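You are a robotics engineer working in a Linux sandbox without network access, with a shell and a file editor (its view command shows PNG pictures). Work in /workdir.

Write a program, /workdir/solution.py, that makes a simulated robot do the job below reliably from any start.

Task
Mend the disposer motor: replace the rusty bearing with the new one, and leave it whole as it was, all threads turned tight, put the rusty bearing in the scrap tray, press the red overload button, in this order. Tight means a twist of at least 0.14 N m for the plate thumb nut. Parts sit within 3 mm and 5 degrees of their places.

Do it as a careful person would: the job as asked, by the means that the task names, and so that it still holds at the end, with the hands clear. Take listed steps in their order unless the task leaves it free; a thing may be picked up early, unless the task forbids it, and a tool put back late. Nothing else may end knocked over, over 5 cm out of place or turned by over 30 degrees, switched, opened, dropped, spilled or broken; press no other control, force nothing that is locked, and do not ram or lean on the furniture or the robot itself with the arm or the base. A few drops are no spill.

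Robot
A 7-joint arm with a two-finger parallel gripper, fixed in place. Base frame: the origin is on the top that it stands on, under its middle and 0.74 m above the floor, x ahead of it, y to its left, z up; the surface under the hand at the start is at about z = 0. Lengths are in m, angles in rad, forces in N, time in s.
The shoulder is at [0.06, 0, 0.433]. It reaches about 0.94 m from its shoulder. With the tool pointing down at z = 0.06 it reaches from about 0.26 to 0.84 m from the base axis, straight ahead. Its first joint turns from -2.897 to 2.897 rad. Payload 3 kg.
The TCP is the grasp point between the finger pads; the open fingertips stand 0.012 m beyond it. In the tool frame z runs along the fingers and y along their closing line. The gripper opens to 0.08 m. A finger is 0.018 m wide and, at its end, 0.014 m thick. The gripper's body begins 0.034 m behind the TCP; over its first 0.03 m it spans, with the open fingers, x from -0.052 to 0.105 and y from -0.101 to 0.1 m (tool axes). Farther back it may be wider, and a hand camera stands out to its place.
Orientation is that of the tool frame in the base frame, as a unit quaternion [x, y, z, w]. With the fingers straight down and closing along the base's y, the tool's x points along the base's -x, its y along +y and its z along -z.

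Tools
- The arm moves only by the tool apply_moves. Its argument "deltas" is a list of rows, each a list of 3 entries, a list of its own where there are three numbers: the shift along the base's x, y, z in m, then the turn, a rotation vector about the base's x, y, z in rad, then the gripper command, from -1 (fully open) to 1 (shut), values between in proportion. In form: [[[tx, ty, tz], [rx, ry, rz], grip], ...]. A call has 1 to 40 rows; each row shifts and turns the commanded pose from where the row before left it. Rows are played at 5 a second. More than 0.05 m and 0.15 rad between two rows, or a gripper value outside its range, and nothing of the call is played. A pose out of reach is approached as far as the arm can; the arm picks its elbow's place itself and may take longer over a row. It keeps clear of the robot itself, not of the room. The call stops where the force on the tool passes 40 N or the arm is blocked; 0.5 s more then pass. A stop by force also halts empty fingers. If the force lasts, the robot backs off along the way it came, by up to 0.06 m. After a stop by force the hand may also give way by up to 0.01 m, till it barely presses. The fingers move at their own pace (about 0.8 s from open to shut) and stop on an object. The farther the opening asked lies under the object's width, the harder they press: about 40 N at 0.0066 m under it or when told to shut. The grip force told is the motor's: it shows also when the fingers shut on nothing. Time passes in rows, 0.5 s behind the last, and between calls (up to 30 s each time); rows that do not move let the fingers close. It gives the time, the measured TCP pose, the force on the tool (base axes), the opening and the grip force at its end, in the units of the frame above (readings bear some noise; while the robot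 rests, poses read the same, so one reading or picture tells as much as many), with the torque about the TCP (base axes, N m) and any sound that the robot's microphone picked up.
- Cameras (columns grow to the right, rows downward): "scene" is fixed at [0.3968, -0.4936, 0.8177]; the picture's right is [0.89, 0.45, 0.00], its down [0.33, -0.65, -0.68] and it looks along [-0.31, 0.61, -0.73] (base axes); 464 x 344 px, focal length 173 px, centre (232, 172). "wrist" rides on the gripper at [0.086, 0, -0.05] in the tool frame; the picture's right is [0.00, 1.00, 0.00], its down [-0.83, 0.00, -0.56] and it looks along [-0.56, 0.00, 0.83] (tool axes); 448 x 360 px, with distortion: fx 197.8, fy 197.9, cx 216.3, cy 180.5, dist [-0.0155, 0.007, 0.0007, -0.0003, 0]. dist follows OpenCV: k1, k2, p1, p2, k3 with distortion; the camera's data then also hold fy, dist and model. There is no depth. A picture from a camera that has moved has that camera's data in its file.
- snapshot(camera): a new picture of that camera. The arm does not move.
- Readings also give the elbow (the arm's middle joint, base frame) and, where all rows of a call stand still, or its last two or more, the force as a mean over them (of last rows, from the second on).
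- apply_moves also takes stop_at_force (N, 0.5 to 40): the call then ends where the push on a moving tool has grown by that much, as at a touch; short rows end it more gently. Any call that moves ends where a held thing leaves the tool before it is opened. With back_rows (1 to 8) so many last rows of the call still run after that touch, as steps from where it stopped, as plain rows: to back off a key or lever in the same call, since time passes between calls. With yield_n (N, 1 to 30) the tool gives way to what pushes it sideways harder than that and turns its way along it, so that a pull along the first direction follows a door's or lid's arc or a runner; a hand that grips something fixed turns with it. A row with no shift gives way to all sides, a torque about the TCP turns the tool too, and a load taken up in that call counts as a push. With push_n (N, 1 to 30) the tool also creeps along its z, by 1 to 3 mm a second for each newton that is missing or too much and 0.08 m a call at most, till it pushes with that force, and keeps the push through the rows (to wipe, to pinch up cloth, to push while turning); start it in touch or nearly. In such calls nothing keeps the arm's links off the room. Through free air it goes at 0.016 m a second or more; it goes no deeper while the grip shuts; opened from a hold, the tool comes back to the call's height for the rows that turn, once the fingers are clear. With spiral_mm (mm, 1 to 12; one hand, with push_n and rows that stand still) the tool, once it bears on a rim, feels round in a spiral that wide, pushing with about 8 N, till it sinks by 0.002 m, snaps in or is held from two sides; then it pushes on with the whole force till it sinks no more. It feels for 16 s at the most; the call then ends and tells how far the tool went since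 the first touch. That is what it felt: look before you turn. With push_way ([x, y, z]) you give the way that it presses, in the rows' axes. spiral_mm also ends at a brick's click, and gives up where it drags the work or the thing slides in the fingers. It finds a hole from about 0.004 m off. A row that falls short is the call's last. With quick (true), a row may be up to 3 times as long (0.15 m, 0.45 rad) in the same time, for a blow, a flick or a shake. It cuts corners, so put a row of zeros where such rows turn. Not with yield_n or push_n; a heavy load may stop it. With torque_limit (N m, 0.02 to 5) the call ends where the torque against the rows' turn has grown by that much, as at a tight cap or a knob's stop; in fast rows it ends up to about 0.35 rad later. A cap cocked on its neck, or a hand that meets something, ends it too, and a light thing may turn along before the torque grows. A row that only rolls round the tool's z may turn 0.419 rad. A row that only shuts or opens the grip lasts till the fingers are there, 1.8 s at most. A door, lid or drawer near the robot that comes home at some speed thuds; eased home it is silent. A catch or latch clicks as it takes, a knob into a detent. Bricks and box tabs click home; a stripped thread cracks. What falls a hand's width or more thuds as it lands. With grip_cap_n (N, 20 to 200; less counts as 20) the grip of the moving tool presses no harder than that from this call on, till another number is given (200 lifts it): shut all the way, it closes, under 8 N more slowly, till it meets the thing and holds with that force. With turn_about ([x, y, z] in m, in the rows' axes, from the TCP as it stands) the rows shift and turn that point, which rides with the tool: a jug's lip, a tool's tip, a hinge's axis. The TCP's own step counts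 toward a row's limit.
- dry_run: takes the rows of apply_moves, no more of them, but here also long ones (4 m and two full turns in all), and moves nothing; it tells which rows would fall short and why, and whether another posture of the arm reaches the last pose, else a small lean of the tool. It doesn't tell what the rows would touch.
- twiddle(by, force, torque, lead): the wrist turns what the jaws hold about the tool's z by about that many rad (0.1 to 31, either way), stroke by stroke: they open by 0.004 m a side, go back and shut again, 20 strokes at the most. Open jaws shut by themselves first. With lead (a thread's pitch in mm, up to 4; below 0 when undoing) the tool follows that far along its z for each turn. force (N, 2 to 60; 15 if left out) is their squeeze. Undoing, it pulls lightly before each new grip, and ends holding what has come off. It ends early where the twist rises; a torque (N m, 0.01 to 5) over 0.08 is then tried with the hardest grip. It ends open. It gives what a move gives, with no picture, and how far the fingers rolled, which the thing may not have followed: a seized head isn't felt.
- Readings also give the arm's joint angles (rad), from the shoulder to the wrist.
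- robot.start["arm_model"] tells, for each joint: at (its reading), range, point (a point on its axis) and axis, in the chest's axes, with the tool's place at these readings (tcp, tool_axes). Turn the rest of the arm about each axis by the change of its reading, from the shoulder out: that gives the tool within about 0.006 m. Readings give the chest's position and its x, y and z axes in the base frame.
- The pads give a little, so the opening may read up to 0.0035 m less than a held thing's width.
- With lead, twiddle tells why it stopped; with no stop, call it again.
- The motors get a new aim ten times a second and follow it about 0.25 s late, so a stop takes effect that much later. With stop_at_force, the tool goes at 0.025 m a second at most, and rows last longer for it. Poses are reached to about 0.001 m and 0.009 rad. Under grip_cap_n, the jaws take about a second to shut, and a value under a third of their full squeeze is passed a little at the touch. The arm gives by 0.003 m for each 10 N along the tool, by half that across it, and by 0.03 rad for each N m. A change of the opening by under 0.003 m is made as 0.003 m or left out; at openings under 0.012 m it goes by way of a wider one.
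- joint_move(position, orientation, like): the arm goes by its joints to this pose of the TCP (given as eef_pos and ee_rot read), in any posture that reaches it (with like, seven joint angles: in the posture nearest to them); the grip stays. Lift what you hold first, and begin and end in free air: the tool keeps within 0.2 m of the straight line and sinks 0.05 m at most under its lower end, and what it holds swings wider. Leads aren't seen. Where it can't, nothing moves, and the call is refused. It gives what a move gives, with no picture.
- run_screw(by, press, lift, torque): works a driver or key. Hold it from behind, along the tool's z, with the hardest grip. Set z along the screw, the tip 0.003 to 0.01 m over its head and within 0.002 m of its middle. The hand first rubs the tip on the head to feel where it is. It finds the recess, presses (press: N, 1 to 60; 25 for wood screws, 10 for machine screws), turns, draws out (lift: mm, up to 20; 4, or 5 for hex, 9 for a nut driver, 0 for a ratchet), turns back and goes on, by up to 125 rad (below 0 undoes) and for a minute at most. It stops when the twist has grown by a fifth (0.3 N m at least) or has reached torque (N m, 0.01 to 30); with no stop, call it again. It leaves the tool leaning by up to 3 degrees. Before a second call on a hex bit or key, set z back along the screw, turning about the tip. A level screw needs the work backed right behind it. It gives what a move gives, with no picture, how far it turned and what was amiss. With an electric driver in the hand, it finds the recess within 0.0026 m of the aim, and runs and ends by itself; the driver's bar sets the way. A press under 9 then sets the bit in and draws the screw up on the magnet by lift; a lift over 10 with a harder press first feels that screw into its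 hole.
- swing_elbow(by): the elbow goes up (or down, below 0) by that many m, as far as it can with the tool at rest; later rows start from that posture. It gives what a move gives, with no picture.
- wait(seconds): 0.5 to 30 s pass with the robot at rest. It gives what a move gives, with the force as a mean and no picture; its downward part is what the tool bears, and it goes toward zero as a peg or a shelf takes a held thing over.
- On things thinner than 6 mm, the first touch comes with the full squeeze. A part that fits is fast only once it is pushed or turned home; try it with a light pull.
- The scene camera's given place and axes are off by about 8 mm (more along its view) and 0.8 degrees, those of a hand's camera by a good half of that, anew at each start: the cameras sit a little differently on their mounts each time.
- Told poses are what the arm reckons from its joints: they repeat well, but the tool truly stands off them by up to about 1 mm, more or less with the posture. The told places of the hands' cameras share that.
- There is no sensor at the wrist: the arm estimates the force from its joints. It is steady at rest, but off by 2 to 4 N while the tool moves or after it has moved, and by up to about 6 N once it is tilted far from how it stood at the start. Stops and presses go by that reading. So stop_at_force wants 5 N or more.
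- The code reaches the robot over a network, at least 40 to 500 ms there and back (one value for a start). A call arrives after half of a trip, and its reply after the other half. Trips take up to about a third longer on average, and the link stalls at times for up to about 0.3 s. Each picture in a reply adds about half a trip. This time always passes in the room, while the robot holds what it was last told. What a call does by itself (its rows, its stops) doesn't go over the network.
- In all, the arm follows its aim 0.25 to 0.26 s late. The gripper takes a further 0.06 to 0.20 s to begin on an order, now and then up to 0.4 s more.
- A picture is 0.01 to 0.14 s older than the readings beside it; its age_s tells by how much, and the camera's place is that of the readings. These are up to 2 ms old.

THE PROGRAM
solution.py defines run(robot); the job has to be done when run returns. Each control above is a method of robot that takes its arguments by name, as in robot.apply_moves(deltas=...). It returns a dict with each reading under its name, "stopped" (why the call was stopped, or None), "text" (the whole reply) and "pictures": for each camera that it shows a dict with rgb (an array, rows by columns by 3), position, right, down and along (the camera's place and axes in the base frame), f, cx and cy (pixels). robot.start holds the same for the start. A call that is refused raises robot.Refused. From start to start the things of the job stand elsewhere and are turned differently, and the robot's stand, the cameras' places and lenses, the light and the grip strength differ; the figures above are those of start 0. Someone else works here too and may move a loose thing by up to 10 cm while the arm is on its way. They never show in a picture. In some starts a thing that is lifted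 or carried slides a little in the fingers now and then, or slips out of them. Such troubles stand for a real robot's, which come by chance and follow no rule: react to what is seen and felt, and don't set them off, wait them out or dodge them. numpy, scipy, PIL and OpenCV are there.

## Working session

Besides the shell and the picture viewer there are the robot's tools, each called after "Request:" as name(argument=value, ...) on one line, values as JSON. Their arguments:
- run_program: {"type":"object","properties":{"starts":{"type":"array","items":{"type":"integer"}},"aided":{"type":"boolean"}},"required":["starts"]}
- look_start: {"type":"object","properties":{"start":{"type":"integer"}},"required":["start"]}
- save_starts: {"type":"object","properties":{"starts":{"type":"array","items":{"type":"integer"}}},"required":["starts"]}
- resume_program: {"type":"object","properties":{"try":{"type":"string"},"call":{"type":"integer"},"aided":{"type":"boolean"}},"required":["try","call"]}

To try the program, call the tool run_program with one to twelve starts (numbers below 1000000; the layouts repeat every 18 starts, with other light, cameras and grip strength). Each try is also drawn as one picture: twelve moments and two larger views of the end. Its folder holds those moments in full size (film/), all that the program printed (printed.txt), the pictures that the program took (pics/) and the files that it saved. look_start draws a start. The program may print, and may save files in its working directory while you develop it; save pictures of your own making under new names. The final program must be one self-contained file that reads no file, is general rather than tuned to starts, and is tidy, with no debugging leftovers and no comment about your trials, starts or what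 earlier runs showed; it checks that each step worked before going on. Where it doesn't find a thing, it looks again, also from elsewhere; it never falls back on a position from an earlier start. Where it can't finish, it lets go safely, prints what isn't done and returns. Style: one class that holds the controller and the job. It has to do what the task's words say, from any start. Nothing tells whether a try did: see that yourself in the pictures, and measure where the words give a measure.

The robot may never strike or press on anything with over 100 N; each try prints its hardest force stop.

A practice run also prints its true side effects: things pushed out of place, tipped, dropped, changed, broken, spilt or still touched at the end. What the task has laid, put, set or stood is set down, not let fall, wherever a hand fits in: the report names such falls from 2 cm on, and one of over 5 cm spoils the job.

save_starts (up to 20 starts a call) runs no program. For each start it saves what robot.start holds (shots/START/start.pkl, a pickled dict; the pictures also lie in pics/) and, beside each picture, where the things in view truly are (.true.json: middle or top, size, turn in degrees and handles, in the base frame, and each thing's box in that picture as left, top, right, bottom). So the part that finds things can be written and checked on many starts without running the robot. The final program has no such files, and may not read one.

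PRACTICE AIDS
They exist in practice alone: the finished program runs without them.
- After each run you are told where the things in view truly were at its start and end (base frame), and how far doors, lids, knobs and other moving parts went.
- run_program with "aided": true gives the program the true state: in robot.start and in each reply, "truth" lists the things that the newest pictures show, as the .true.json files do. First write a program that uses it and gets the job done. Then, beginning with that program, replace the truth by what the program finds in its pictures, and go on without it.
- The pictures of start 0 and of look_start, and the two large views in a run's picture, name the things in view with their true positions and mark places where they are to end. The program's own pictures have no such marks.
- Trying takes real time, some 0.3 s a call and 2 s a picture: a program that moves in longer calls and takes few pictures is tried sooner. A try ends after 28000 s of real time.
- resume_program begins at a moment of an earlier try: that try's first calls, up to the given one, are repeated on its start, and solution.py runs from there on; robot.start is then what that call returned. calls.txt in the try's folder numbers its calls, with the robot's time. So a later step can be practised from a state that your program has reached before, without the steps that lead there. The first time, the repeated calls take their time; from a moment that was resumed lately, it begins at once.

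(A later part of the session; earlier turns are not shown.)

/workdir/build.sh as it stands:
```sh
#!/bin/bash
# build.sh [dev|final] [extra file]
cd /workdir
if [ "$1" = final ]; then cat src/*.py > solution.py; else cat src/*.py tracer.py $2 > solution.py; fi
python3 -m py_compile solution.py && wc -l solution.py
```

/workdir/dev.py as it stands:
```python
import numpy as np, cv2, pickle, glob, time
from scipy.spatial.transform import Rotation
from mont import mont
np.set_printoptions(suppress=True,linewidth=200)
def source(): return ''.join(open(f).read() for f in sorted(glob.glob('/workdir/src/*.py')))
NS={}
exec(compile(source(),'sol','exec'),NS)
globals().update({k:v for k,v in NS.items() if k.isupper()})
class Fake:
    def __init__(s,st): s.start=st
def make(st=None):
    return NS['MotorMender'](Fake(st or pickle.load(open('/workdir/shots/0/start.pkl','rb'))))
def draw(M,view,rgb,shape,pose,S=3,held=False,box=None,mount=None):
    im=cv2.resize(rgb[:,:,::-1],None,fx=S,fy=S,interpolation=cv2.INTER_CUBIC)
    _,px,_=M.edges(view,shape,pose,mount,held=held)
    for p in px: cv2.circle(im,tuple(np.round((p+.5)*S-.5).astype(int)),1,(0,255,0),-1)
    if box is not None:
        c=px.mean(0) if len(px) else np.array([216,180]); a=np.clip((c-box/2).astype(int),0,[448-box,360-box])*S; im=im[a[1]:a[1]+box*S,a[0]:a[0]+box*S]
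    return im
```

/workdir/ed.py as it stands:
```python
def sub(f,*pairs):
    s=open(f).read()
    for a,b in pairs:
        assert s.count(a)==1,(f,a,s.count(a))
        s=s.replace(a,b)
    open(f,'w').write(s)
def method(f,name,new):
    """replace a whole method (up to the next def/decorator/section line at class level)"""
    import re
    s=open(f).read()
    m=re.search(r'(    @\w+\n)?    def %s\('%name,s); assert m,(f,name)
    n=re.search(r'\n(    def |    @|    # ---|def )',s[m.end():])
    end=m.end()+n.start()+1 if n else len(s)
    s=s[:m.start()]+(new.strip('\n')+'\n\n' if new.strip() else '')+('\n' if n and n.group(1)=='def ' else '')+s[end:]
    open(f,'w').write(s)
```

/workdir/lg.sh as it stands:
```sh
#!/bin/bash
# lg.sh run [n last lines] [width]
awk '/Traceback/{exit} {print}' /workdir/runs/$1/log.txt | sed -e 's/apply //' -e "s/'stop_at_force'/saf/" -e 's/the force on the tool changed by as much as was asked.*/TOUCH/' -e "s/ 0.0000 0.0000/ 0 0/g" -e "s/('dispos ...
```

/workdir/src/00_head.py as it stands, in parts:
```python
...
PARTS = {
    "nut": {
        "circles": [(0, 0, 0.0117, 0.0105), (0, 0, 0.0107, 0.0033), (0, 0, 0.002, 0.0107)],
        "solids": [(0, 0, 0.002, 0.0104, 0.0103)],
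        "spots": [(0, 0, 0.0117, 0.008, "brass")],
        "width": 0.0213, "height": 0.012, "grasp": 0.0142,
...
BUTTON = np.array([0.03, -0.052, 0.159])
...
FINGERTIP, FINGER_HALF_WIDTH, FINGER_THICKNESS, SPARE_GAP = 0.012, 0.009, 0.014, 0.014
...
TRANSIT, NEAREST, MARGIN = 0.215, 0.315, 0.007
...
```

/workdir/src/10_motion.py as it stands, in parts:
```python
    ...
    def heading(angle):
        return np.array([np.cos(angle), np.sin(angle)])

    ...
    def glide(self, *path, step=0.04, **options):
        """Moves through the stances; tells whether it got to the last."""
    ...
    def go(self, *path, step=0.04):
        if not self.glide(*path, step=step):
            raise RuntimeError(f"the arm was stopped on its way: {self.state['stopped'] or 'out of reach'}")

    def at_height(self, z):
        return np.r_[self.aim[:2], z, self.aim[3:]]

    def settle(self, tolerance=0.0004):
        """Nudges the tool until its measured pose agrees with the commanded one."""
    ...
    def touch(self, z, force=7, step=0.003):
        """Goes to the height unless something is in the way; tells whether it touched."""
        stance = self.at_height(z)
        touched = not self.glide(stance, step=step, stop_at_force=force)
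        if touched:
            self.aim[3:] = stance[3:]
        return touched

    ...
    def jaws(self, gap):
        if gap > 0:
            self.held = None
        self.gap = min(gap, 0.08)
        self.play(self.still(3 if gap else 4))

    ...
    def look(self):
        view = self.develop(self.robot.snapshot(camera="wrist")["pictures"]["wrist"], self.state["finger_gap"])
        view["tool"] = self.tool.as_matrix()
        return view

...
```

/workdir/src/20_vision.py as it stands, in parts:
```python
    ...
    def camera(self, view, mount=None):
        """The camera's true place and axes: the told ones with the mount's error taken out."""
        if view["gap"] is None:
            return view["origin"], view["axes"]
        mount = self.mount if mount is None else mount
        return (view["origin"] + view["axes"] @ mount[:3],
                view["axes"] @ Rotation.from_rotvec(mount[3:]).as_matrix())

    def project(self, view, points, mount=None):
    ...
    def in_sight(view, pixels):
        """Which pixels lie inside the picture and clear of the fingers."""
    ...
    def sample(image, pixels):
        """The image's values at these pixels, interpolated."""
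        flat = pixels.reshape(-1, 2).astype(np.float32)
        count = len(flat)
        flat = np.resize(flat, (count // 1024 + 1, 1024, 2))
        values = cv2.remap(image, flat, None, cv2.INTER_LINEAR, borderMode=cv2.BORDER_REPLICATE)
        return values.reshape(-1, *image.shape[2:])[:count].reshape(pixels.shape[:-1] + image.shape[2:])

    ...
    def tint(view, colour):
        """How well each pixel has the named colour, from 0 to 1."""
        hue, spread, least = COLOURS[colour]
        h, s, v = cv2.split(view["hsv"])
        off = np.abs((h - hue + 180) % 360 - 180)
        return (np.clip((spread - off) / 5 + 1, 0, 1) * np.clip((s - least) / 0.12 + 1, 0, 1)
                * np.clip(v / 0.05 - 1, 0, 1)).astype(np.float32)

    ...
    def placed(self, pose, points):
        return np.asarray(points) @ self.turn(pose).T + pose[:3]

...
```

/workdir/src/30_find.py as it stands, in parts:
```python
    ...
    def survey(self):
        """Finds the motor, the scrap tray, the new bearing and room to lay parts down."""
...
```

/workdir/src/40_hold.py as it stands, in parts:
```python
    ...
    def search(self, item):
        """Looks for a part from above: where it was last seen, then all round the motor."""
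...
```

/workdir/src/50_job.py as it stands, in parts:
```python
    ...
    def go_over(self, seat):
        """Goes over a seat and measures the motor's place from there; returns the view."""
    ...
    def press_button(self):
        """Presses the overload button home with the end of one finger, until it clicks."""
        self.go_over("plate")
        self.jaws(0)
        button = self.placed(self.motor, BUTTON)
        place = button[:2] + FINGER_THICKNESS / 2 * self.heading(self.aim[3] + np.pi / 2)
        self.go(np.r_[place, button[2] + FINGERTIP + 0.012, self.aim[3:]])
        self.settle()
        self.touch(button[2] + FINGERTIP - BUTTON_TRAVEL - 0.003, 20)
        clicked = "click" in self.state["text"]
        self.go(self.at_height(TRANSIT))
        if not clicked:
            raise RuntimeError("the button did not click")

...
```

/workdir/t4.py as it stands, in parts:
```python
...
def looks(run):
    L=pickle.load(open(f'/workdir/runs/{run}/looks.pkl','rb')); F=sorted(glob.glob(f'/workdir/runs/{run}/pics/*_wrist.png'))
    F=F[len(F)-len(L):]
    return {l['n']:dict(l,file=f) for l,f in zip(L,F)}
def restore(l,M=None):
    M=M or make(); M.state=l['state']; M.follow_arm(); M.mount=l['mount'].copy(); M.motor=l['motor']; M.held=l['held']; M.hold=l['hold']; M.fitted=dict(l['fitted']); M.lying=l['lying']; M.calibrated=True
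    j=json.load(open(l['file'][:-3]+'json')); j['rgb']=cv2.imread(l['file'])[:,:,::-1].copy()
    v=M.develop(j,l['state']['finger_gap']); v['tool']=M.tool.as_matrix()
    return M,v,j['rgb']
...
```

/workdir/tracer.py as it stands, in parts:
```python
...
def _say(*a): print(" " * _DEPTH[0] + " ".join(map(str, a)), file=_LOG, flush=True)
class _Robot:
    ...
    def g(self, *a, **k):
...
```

View /tmp/a.png

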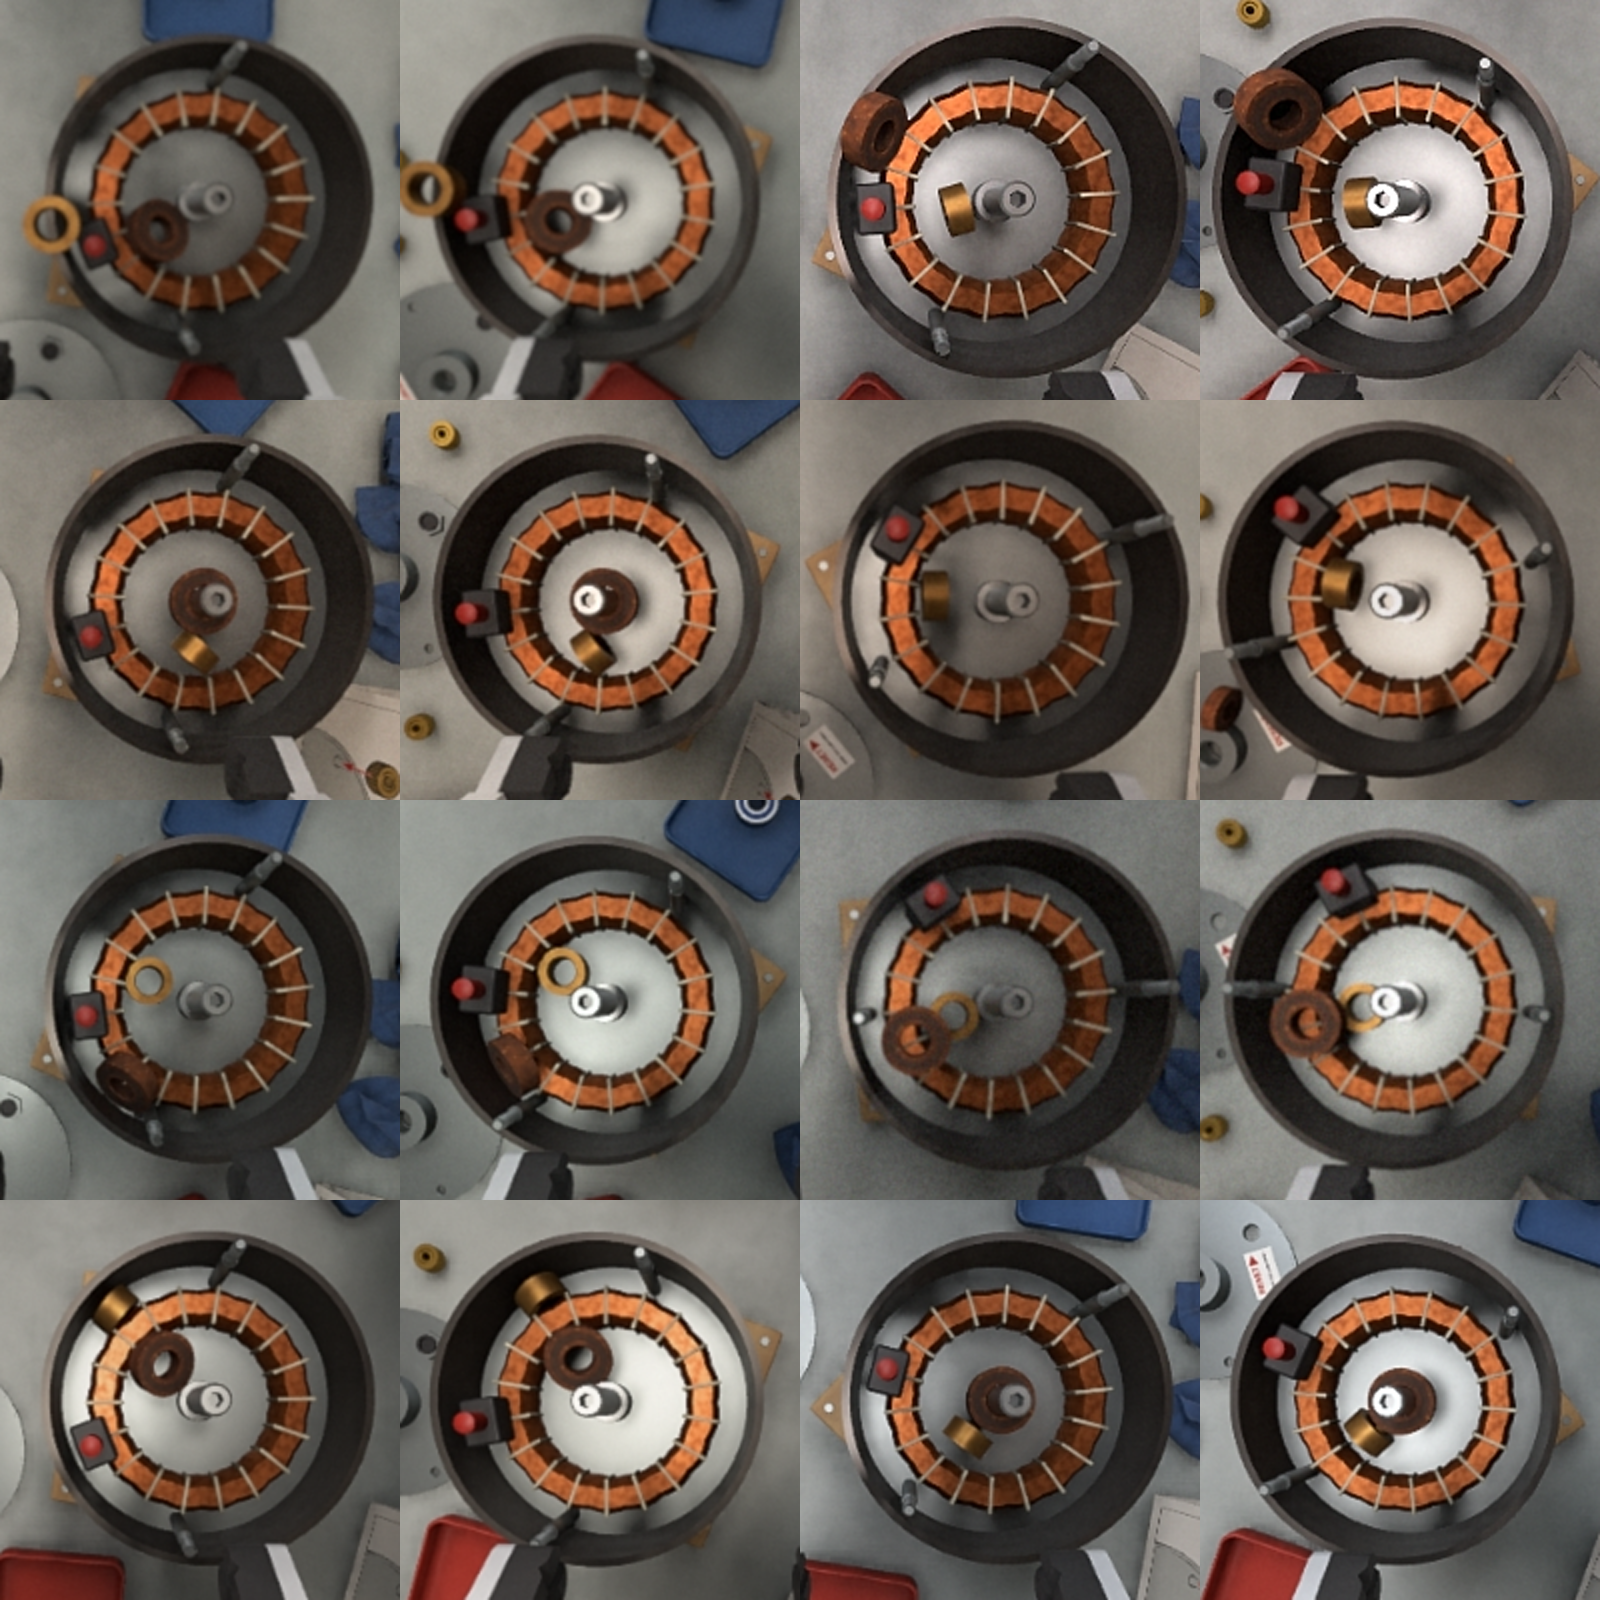

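```bash
cd /workdir && cat > e6.py <<'EOF'
def experiment(M):
    M.survey()
    for k in range(2):
        M.go_over("plate"); M.jaws(0)
        button = M.placed(M.motor, BUTTON)
        place = button[:2] + FINGER_THICKNESS / 2 * M.heading(M.aim[3] + np.pi / 2)
        M.go(np.r_[place, button[2] + FINGERTIP + 0.004, M.aim[3:]]); M.settle()
        _say('R button',button,place)
        if k==0:
            for d in np.arange(0,.0081,.001): M.glide(M.at_height(button[2]+FINGERTIP-d))
        else: M.touch(button[2]+FINGERTIP-.007,20,.001)
        M.look()
        M.go(M.at_height(TRANSIT))
EOF
./build.sh dev e6.py
```

```text
1320 solution.py
```

Request:
run_program(starts=[6,24], aided=true)

```text
start 6: the program ran to its end; ended at 61 s after 45 calls; force stops 0; side effects: none; picture: runs/020_start6/film.png
truly, at the start (base frame, m): jammed disposer motor middle [0.174, 0.466, 0.083], turned -14.0 degrees; new bearing middle [0.044, 0.246, 0.01], turned 24.0 degrees; motor end plate middle [0.174, 0.466, 0.16], turned -14.0 degrees; plate thumb nut middle [0.107, 0.482, 0.16], turned -14.0 degrees; plate thumb nut middle [0.242, 0.45, 0.16], turned -14.0 degrees; jam scrap top [0.364, 0.692, 0.004], turned 55.0 degrees; grinding chamber leaflet middle [-0.01, 0.809, 0.813], turned 45.0 degrees
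truly, at the end (base frame, m): jammed disposer motor middle [0.174, 0.466, 0.083], turned -14.0 degrees; new bearing middle [0.044, 0.246, 0.01], turned 24.0 degrees; motor end plate middle [0.174, 0.466, 0.16], turned -14.0 degrees; plate thumb nut middle [0.107, 0.482, 0.16], turned -14.0 degrees; plate thumb nut middle [0.242, 0.449, 0.16], turned -14.0 degrees; jam scrap top [0.364, 0.692, 0.004], turned 55.0 degrees; red overload button middle [0.191, 0.408, 0.153], slid to -0.0 (shut 0.0, open 0.004); spare bearing tray middle [0.044, 0.246, 0.006], turned 24.0 degrees; blue work t-shirt middle [-0.089, 0.586, 0.04], its own corners (two of the hem, then the upper outer ends) [[-0.013, 0.496, 0.002], [-0.11, 0.58, 0.002], [0.056, 0.588, 0.002], [-0.087, 0.484, 0.001]], the middle of its top edge [-0.166, 0.697, 0.005], 13% lying open; scrap tray middle [0.364, 0.692, 0.011], turned 55.0 degrees
truly, parts that move: red overload button slides from 0 (shut) to 4 (open) mm: -0 at the start, -0 to 4 on the way, -0 at the end

start 24: the program ran to its end; ended at 53 s after 41 calls; force stops 0; side effects: none; picture: runs/020_start24/film.png
truly, at the start (base frame, m): jammed disposer motor middle [0.174, 0.466, 0.083], turned -14.0 degrees; new bearing middle [0.044, 0.246, 0.01], turned 24.0 degrees; motor end plate middle [0.174, 0.466, 0.16], turned -14.0 degrees; plate thumb nut middle [0.107, 0.482, 0.16], turned -14.0 degrees; plate thumb nut middle [0.242, 0.45, 0.16], turned -14.0 degrees; jam scrap top [0.364, 0.692, 0.004], turned 55.0 degrees; red overload button middle [0.191, 0.408, 0.153], slid to -0.0 (shut 0.0, open 0.004)
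truly, at the end (base frame, m): jammed disposer motor middle [0.174, 0.466, 0.083], turned -14.0 degrees; new bearing middle [0.044, 0.246, 0.01], turned 24.0 degrees; motor end plate middle [0.174, 0.466, 0.16], turned -14.0 degrees; plate thumb nut middle [0.107, 0.482, 0.16], turned -14.0 degrees; plate thumb nut middle [0.242, 0.45, 0.16], turned -14.0 degrees; jam scrap top [0.364, 0.692, 0.004], turned 55.0 degrees; red overload button middle [0.191, 0.408, 0.153], slid to -0.0 (shut 0.0, open 0.004); spare bearing tray middle [0.044, 0.246, 0.006], turned 24.0 degrees; blue work t-shirt middle [-0.089, 0.586, 0.04], its own corners (two of the hem, then the upper outer ends) [[-0.013, 0.496, 0.002], [-0.11, 0.58, 0.002], [0.056, 0.588, 0.002], [-0.087, 0.484, 0.001]], the middle of its top edge [-0.166, 0.697, 0.005], 13% lying open; scrap tray middle [0.364, 0.692, 0.011], turned 55.0 degrees
truly, parts that move: red overload button slides from 0 (shut) to 4 (open) mm: -0 at the start, -0 to 4 on the way, -0 at the end
```

```bash
cd /workdir && for s in 6 24; do ./lg.sh 020_start$s 26 200 | sed -e 's/j=\[[^]]*\]//' | grep -v 'snap\|fit' | cut -c1-150; done
```

```text
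#24 t=38 n=2  p=[0.1909 0.4017 0.1750] f=[-0.6,0.7,2.0] tz=0.12 gap=0.0 
R button [0.19221778 0.40793691 0.159     ] [0.19057659 0.40113203]
#25 t=39 n=2  p=[0.1909 0.4017 0.1715] f=[-0.2,0.2,2.4] tz=0.07 gap=0.0 
#26 t=40 n=2  p=[0.1910 0.4016 0.1706] f=[0.2,0.0,3.5] tz=-0.05 gap=0.0 
#27 t=41 n=2  p=[0.1910 0.4016 0.1697] f=[0.1,-0.2,3.8] tz=0.02 gap=0.0 
#28 t=42 n=2  p=[0.1911 0.4018 0.1689] f=[0.2,-0.2,4.1] tz=0.03 gap=0.0 
#29 t=43 n=2  p=[0.1911 0.4016 0.1674] f=[-0.4,-0.7,5.0] tz=0.15 gap=0.0  heard: click
#30 t=44 n=2  p=[0.1911 0.4016 0.1674] f=[-0.4,-0.7,5.0] tz=0.16 gap=0.0 
#31 t=45 n=2  p=[0.1910 0.4017 0.1666] f=[-1.0,-1.4,6.9] tz=0.11 gap=0.0 
#32 t=46 n=2  p=[0.1910 0.4017 0.1665] f=[-1.5,-3.2,11.7] tz=0.13 gap=0.0 
#33 t=47 n=2  p=[0.1910 0.4017 0.1664] f=[-1.9,-4.3,15.1] tz=0.12 gap=0.0 
#35 t=49 n=3  p=[0.1904 0.4014 0.2143] f=[-1.1,-0.8,0.1] tz=-0.02 gap=0.0 
#36 t=50 n=3  p=[0.1749 0.4662 0.2149] f=[-0.6,-1.8,-0.1] tz=0.04 gap=0.0 
#38 t=52 n=4  p=[0.1750 0.4659 0.2149] f=[-0.6,-1.8,-0.1] tz=0.02 gap=0.0 
#39 t=53 n=3  p=[0.1901 0.4005 0.1750] f=[-1.4,0.9,0.3] tz=-0.01 gap=0.0 
#40 t=54 n=2  p=[0.1910 0.4015 0.1751] f=[-1.4,0.3,0.1] tz=-0.08 gap=0.0 
#41 t=55 n=2  p=[0.1908 0.4006 0.1751] f=[-1.0,0.0,0.5] tz=0.16 gap=0.0 
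#42 t=56 n=2  p=[0.1898 0.4013 0.1751] f=[-0.8,-0.7,0.4] tz=0.03 gap=0.0 
R button [0.19207402 0.40780716 0.159     ] [0.19043118 0.40100267]
#43 t=59 n=13 {saf: 20} p=[0.1904 0.4013 0.1665] f=[-0.5,-4.5,11.1] tz=0.06 gap=0.0  heard: click
#45 t=61 n=3  p=[0.1899 0.4010 0.2144] f=[-1.8,0.5,-0.1] tz=0.03 gap=0.0 
mount [-0.0028 -0.0051 0.0032 -0.0023 -0.0023 -0.0006]
#20 t=31 n=4  p=[0.1760 0.4649 0.2150] f=[0.0,0.5,0.8] tz=0.06 gap=0.0 
#21 t=32 n=3  p=[0.1905 0.4005 0.1750] f=[0.0,1.3,0.9] tz=0.04 gap=0.0 
#22 t=33 n=2  p=[0.1898 0.4015 0.1750] f=[0.6,0.9,1.3] tz=0.03 gap=0.0 
R button [0.19118054 0.40807296 0.159     ] [0.18954217 0.40126739]
#23 t=34 n=2  p=[0.1899 0.4015 0.1716] f=[-0.7,0.7,1.9] tz=0.11 gap=0.0 
#24 t=35 n=2  p=[0.1898 0.4015 0.1708] f=[-0.4,0.5,2.7] tz=0.12 gap=0.0 
#25 t=36 n=2  p=[0.1900 0.4018 0.1697] f=[-0.4,0.5,3.4] tz=0.10 gap=0.0 
#26 t=37 n=2  p=[0.1900 0.4014 0.1689] f=[-0.5,0.4,3.9] tz=0.11 gap=0.0  heard: click
#27 t=38 n=2  p=[0.1899 0.4014 0.1678] f=[-0.7,0.2,4.5] tz=0.11 gap=0.0 
#28 t=39 n=2  p=[0.1903 0.4015 0.1672] f=[-1.0,0.2,5.4] tz=0.10 gap=0.0 
#29 t=40 n=2  p=[0.1903 0.4015 0.1671] f=[-1.3,-0.8,7.8] tz=0.10 gap=0.0 
#30 t=41 n=2  p=[0.1903 0.4015 0.1669] f=[-1.8,-1.8,10.7] tz=0.11 gap=0.0 
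#31 t=42 n=2  p=[0.1903 0.4015 0.1668] f=[-2.3,-3.0,13.8] tz=0.11 gap=0.0 
#33 t=43 n=3  p=[0.1900 0.4014 0.2149] f=[0.0,-0.1,-0.2] tz=-0.15 gap=0.0 
#34 t=44 n=3  p=[0.1743 0.4657 0.2147] f=[0.2,-0.5,0.6] tz=0.01 gap=0.0 
#36 t=46 n=4  p=[0.1743 0.4656 0.2148] f=[0.4,-0.4,0.6] tz=0.02 gap=0.0 
#37 t=47 n=3  p=[0.1902 0.4012 0.1749] f=[0.3,0.8,0.1] tz=-0.13 gap=0.0 
#38 t=48 n=2  p=[0.1901 0.4014 0.1750] f=[0.3,0.7,0.1] tz=-0.12 gap=0.0 
R button [0.1913699  0.40827034 0.159     ] [0.18973826 0.40146315]
#39 t=51 n=13 {saf: 20} p=[0.1896 0.4019 0.1669] f=[-1.0,-1.8,9.7] tz=0.01 gap=0.0  heard: click
#41 t=52 n=3  p=[0.1900 0.4012 0.2154] f=[0.0,0.1,-0.5] tz=-0.11 gap=0.0 
mount [0.0017 0.0006 -0.0014 -0.0016 0.0091 -0.0047]
```

```bash
cd /workdir && python3 - <<'EOF'
from ed import *
sub('src/50_job.py',('button[2] + FINGERTIP + 0.012, self','button[2] + FINGERTIP + 0.004, self'),('BUTTON_TRAVEL - 0.003, 20)','BUTTON_TRAVEL - 0.002, 15, 0.001)'))
EOF
cat > src/35_lost.py <<'EOF'
    # ------------------------------------------------------------------ parts that lie askew

    @staticmethod
    def unit(vectors):
        return vectors / (np.linalg.norm(vectors, axis=-1, keepdims=True) + 1e-9)

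    def evidence(self, view, colour, blur):
        """Per pixel: the direction of the edge there as a doubled angle, its strength, and the colour's match."""
        gy, gx = np.gradient(view["lab"], axis=(0, 1))
        energy = (gx * gx + gy * gy).sum(-1) + 2.0 ** 2
        layers = [(gx * gx - gy * gy).sum(-1) / energy, 2 * (gx * gy).sum(-1) / energy, self.tint(view, colour)]
        sight = self.in_sight(view, np.moveaxis(np.indices(energy.shape)[::-1], 0, -1))
        return cv2.GaussianBlur(np.dstack(layers).astype(np.float32) * sight[..., None], (0, 0), blur)

    def ring_scores(self, view, evidence, shape, centres, axes, count):
        """How well a ring with each of these centres and axes explains the view's edges and colours."""
        half = shape["height"] / 2
        rings = np.array([c[2:] for c in shape["circles"] if c[:2] == (0, 0)]) - (half, 0)
        angle = (np.arange(count) + 0.5) * 2 * np.pi / count
        around = np.column_stack([np.cos(angle), np.sin(angle), 0 * angle])
        points, tangents = [], []
        for z, radius in rings:
            covered = any(abs(r - radius) < 0.001 and above > z + 0.004 for above, r in rings)
            shown = around[: count // 2 if covered else count]
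            points += [radius * shown + (0, 0, z)]
            tangents += [np.cross((0, 0, radius), shown) * 2 * np.pi / count]
            if covered:
                points += [np.array([(side * radius, 0, z + k * half / 2) for side in (-1, 1) for k in (1, 3)])]
                tangents += [np.tile((0, 0, half), (4, 1))]
        points, tangents = np.vstack(points), np.vstack(tangents)
        sight = self.unit(self.camera(view)[0] - centres)
        up = axes * np.sign((axes * sight).sum(1, keepdims=True))
        across = self.unit(np.cross(sight, up))
        frames = np.stack([across, np.cross(up, across), up], 1)
        pixels = self.project(view, centres[:, None] + points @ frames)
        along = self.project(view, centres[:, None] + (points + tangents) @ frames) - pixels
        found = self.sample(evidence, pixels)
        u, v = along[..., 0], along[..., 1]
        length = np.hypot(u, v) + 1e-6
        edge = (((v * v - u * u) * found[..., 0] - 2 * u * v * found[..., 1]) / length).sum(1) / length.sum(1)
        if shape.get("keyed"):
            return edge
        spot = shape["spots"][0][3] * around + (0, 0, half)
        wall = rings[0, 1] * around[1: count // 2 - 1]
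        face, wall = (self.sample(evidence, self.project(view, centres[:, None] + p @ frames))[..., 2].mean(1)
                      for p in (spot, wall))
        facing = (up * sight).sum(1)
        wall = 0.5 + 0 * wall if shape["spots"][0][4] == "blue" else wall
        return edge * (0.3 + 0.7 * (facing * face + (1 - facing) * wall))

    def locate(self, views, name, centres, axes):
        """The best-fitting pose of a part, searched from these centres and axes, and its score."""
        shape = PARTS[name]
        chance = np.random.default_rng(0)

        def scores(layers, centres, axes, count):
            return np.mean([np.concatenate([
                self.ring_scores(view, layer, shape, centres[k: k + 4000], axes[k: k + 4000], count)
                for k in range(0, len(centres), 4000)]) for view, layer in zip(views, layers)], 0)

        colour = shape["spots"][0][4]
        coarse, fine = ([self.evidence(view, colour, blur) for view in views] for blur in (1.3, 0.6))
        best = np.argsort(-scores(coarse, centres, axes, 12))[:150]
        centres, axes = centres[best], axes[best]
        tilting = 0.004 / shape["circles"][0][3]
        for spread, kept in ((1.0, 100), (0.7, 60), (0.5, 40), (0.35, 20), (0.25, 10), (0.15, 1)):
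            noise = spread * chance.normal(size=(2, len(centres), 40, 3)) * (np.arange(40) > 0)[:, None]
            tried = centres[:, None] + 0.0015 * noise[0], self.unit(axes[:, None] + 0.6 * tilting * noise[1])
            score = scores(coarse if spread > 0.6 else fine, *(t.reshape(-1, 3) for t in tried), 24).reshape(-1, 40)
            best = np.argsort(-score.max(1))[:kept]
            centres, axes = (t[best, score[best].argmax(1)] for t in tried)
        return score.max(), centres[0], axes[0] * np.sign(axes[0, 2])

EOF
cat > t8.py <<'EOF'
from t4 import *
import re
NM={'collar':'collar','rusty bearing':'rusty','plate':'end plate'}
def seeds(M,name,centre,radius,floor,rise):
    sh=PARTS[name]; R=sh['circles'][0][3]; h=sh['height']/2
    axes=[(0,0,1)]+[(np.sin(t)*np.cos(a),np.sin(t)*np.sin(a),np.cos(t)) for t,n,full in ((.5,7,2),(1.,12,2),(1.57,8,1)) for a in np.arange(n)*full*np.pi/n]
    axes=np.array(axes)
    t=np.arange(-radius,radius,.004); g=np.stack(np.meshgrid(t,t,np.arange(0,rise,.007)),-1).reshape(-1,3); g=g[np.hypot(g[:,0],g[:,1])<radius]+(*centre[:2],floor)
    low=R*np.hypot(axes[:,0],axes[:,1])+h*axes[:,2]
    c=g[:,None]+low[:,None]*(0,0,1); a=np.broadcast_to(axes,c.shape)
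    return c.reshape(-1,3),a.reshape(-1,3)
if __name__=='__main__':
  for s in (1,3,7,8,10,15,17,6,4):
    run=f'019_start{s}'; L=looks(run); txt=open(f'runs/{run}/log.txt').read().split('\n')
    for idx,l in enumerate(txt):
        m=re.search(r'R drop (collar|rusty bearing)',l)
        if not m: continue
        name=m.group(1)
        ns=[int(re.search(r'#(\d+)',x).group(1)) for x in txt[idx:idx+8] if 'snap' in x][:2]
        V=[restore(L[n]) for n in ns]; M=V[0][0]; views=[v[1] for v in V]
        t=[t for t in L[ns[1]]['truth'] if NM[name] in t['name']][0]
        c,a=seeds(M,name,M.motor,.082,.112,.04); t0=time.time()
        sc,c1,a1=M.locate(views,name,c,a)
        print(s,name,len(c),'%.1fs'%(time.time()-t0),'score %.2f'%sc,'err',((c1-t['centre'])*1000).round(),'tilt',round(np.degrees(np.arccos(a1[2]))),t.get('tilt'),flush=True)
EOF
python3 t8.py
```

```text
1 collar 219072 5.7s score 0.82 err [-1. -0. -1.] tilt 4 0
1 rusty bearing 219072 5.5s score 0.49 err [-67.  12.  10.] tilt 75 150
3 collar 219072 6.1s score 0.50 err [ 0. -1. -0.] tilt 86 84
3 rusty bearing 219072 5.9s score 0.68 err [ 1. -1. -1.] tilt 71 68
7 collar 219072 4.5s score 0.54 err [-0.  1. -1.] tilt 89 90
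8 collar 219072 4.3s score 0.55 err [-0. -0. -1.] tilt 89 90
8 rusty bearing 219072 5.7s score 0.51 err [-179.  127.  111.] tilt 75 90
10 collar 219072 6.1s score 0.77 err [-1. -1.  1.] tilt 10 0
10 rusty bearing 219072 5.0s score 0.54 err [-98.  -2.   0.] tilt 75 128
15 collar 219072 5.6s score 0.54 err [ 0. -1. -2.] tilt 90 90
17 collar 219072 4.5s score 0.57 err [ 1. -1. -1.] tilt 88 90
6 collar 219072 5.7s score 0.50 err [ 2. -1. -7.] tilt 4 133
6 rusty bearing 219072 5.8s score 0.56 err [-67. -51.  -4.] tilt 76 0
4 collar 219072 4.7s score 0.87 err [-1. -1. -2.] tilt 5 0
4 rusty bearing 219072 6.0s score 0.59 err [ 0. -1. -5.] tilt 11 30
```

```bash
cd /workdir && cat > t9.py <<'EOF'
from t4 import *
ang=np.linspace(0,6.28,200); ring=lambda r,z:np.column_stack([r*np.cos(ang),r*np.sin(ang),z+0*ang])
for s in (1,3,7,8,10,15,17,6,4):
    L=looks(f'019_start{s}')
    n=[n for n in L if 'plate' not in L[n]['fitted'] and 'collar' not in L[n]['fitted'] and not L[n]['held'] and 'bearing' in L[n]['fitted']][0]
    M,v,_=restore(L[n]); o=[]
    for nm,p in (('brg',ring(.015,.137)),('top',ring(.048,.1305)),('in',ring(.04,.12)),('out',ring(.056,.12))):
        px=M.project(v,M.placed(M.motor,p)); h=M.sample(v['hsv'],px); h=h[(h[:,1]>.3)]
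        o.append(nm+' h%s s%s v%s'%tuple(np.percentile(h[:,k],[15,50,85]).round(2*(k>0)) for k in range(3)))
    print(s,' '.join(o[:3]).replace('0.','.'))
M,v,rgb=restore(L[n]); im=draw(M,v,rgb,dict(circles=[(0,0,.1305,.04),(0,0,.1305,.056),(0,0,.112,.04),(0,0,.112,.077),(0,0,.15,.077)],solids=[]),M.motor,4,box=220); cv2.imwrite('/tmp/a.png',im)
EOF
python3 t9.py
```

```text
1 brg h[16. 17. 18.] s[.44 .47 .49] v[.21 .24 .26] top h[2. 21. 22.] s[.45 .69 .76] v[.31 .4  .5 ] in h[18. 18. 2.] s[.31 .36 .4 ] v[.21 .22 .24]
3 brg h[15. 17. 18.] s[.44 .47 .49] v[.29 .35 .38] top h[19. 2. 23.] s[.48 .64 .73] v[.43 .63 .86] in h[16. 2. 21.] s[.36 .47 .57] v[.19 .23 .29]
7 brg h[16. 18. 18.] s[.45 .49 .53] v[.22 .25 .28] top h[2. 21. 22.] s[.51 .67 .75] v[.33 .46 .65] in h[18. 24. 27.] s[.31 .39 .51] v[.2  .22 .23]
8 brg h[16. 18. 18.] s[.48 .51 .52] v[.2  .22 .26] top h[2. 21. 22.] s[.5  .69 .76] v[.31 .42 .57] in h[19. 2. 26.] s[.33 .41 .51] v[.19 .2  .23]
10 brg h[16. 17. 18.] s[.44 .47 .5 ] v[.23 .28 .31] top h[2. 2. 22.] s[.47 .66 .73] v[.36 .5  .62] in h[18. 21. 32.] s[.32 .41 .55] v[.2  .25 .71]
15 brg h[15. 16. 18.] s[.43 .46 .5 ] v[.22 .26 .28] top h[19. 2. 21.] s[.46 .68 .75] v[.33 .43 .64] in h[15. 18. 2.] s[.31 .33 .37] v[.23 .25 .27]
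17 brg h[15. 17. 18.] s[.44 .48 .5 ] v[.22 .24 .27] top h[2. 2. 22.] s[.48 .67 .74] v[.35 .5  .63] in h[17. 19. 2.] s[.33 .42 .48] v[.2  .22 .25]
6 brg h[15. 17. 19.] s[.45 .48 .52] v[.17 .21 .24] top h[19. 21. 22.] s[.46 .68 .76] v[.28 .41 .58] in h[16. 2. 3.] s[.34 .49 .72] v[.15 .17 .22]Traceback (most recent call last):
  File "/workdir/t9.py", line 9, in <module>
    o.append(nm+' h%s s%s v%s'%tuple(np.percentile(h[:,k],[15,50,85]).round(2*(k>0)) for k in range(3)))
                               ~~~~~^^^^^^^^^^^^^^^^^^^^^^^^^^^^^^^^^^^^^^^^^^^^^^^^^^^^^^^^^^^^^^^^^^^
  File "/workdir/t9.py", line 9, in <genexpr>
    o.append(nm+' h%s s%s v%s'%tuple(np.percentile(h[:,k],[15,50,85]).round(2*(k>0)) for k in range(3)))
                                     ~~~~~~~~~~~~~^^^^^^^^^^^^^^^^^^^
    return _quantile_unchecked(
        a, q, axis, out, overwrite_input, method, keepdims, weights)
    return _ureduce(a,
                    func=_quantile_ureduce_func,
    ...<5 lines>...
                    overwrite_input=overwrite_input,
                    method=method)
    r = func(a, **kwargs)
    result = _quantile(arr,
                       quantiles=q,
    ...<2 lines>...
                       out=out,
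                       weights=wgt)
    slices_having_nans = np.isnan(arr[-1, ...])
                                  ~~~^^^^^^^^^
IndexError: index -1 is out of bounds for axis 0 with size 0
```

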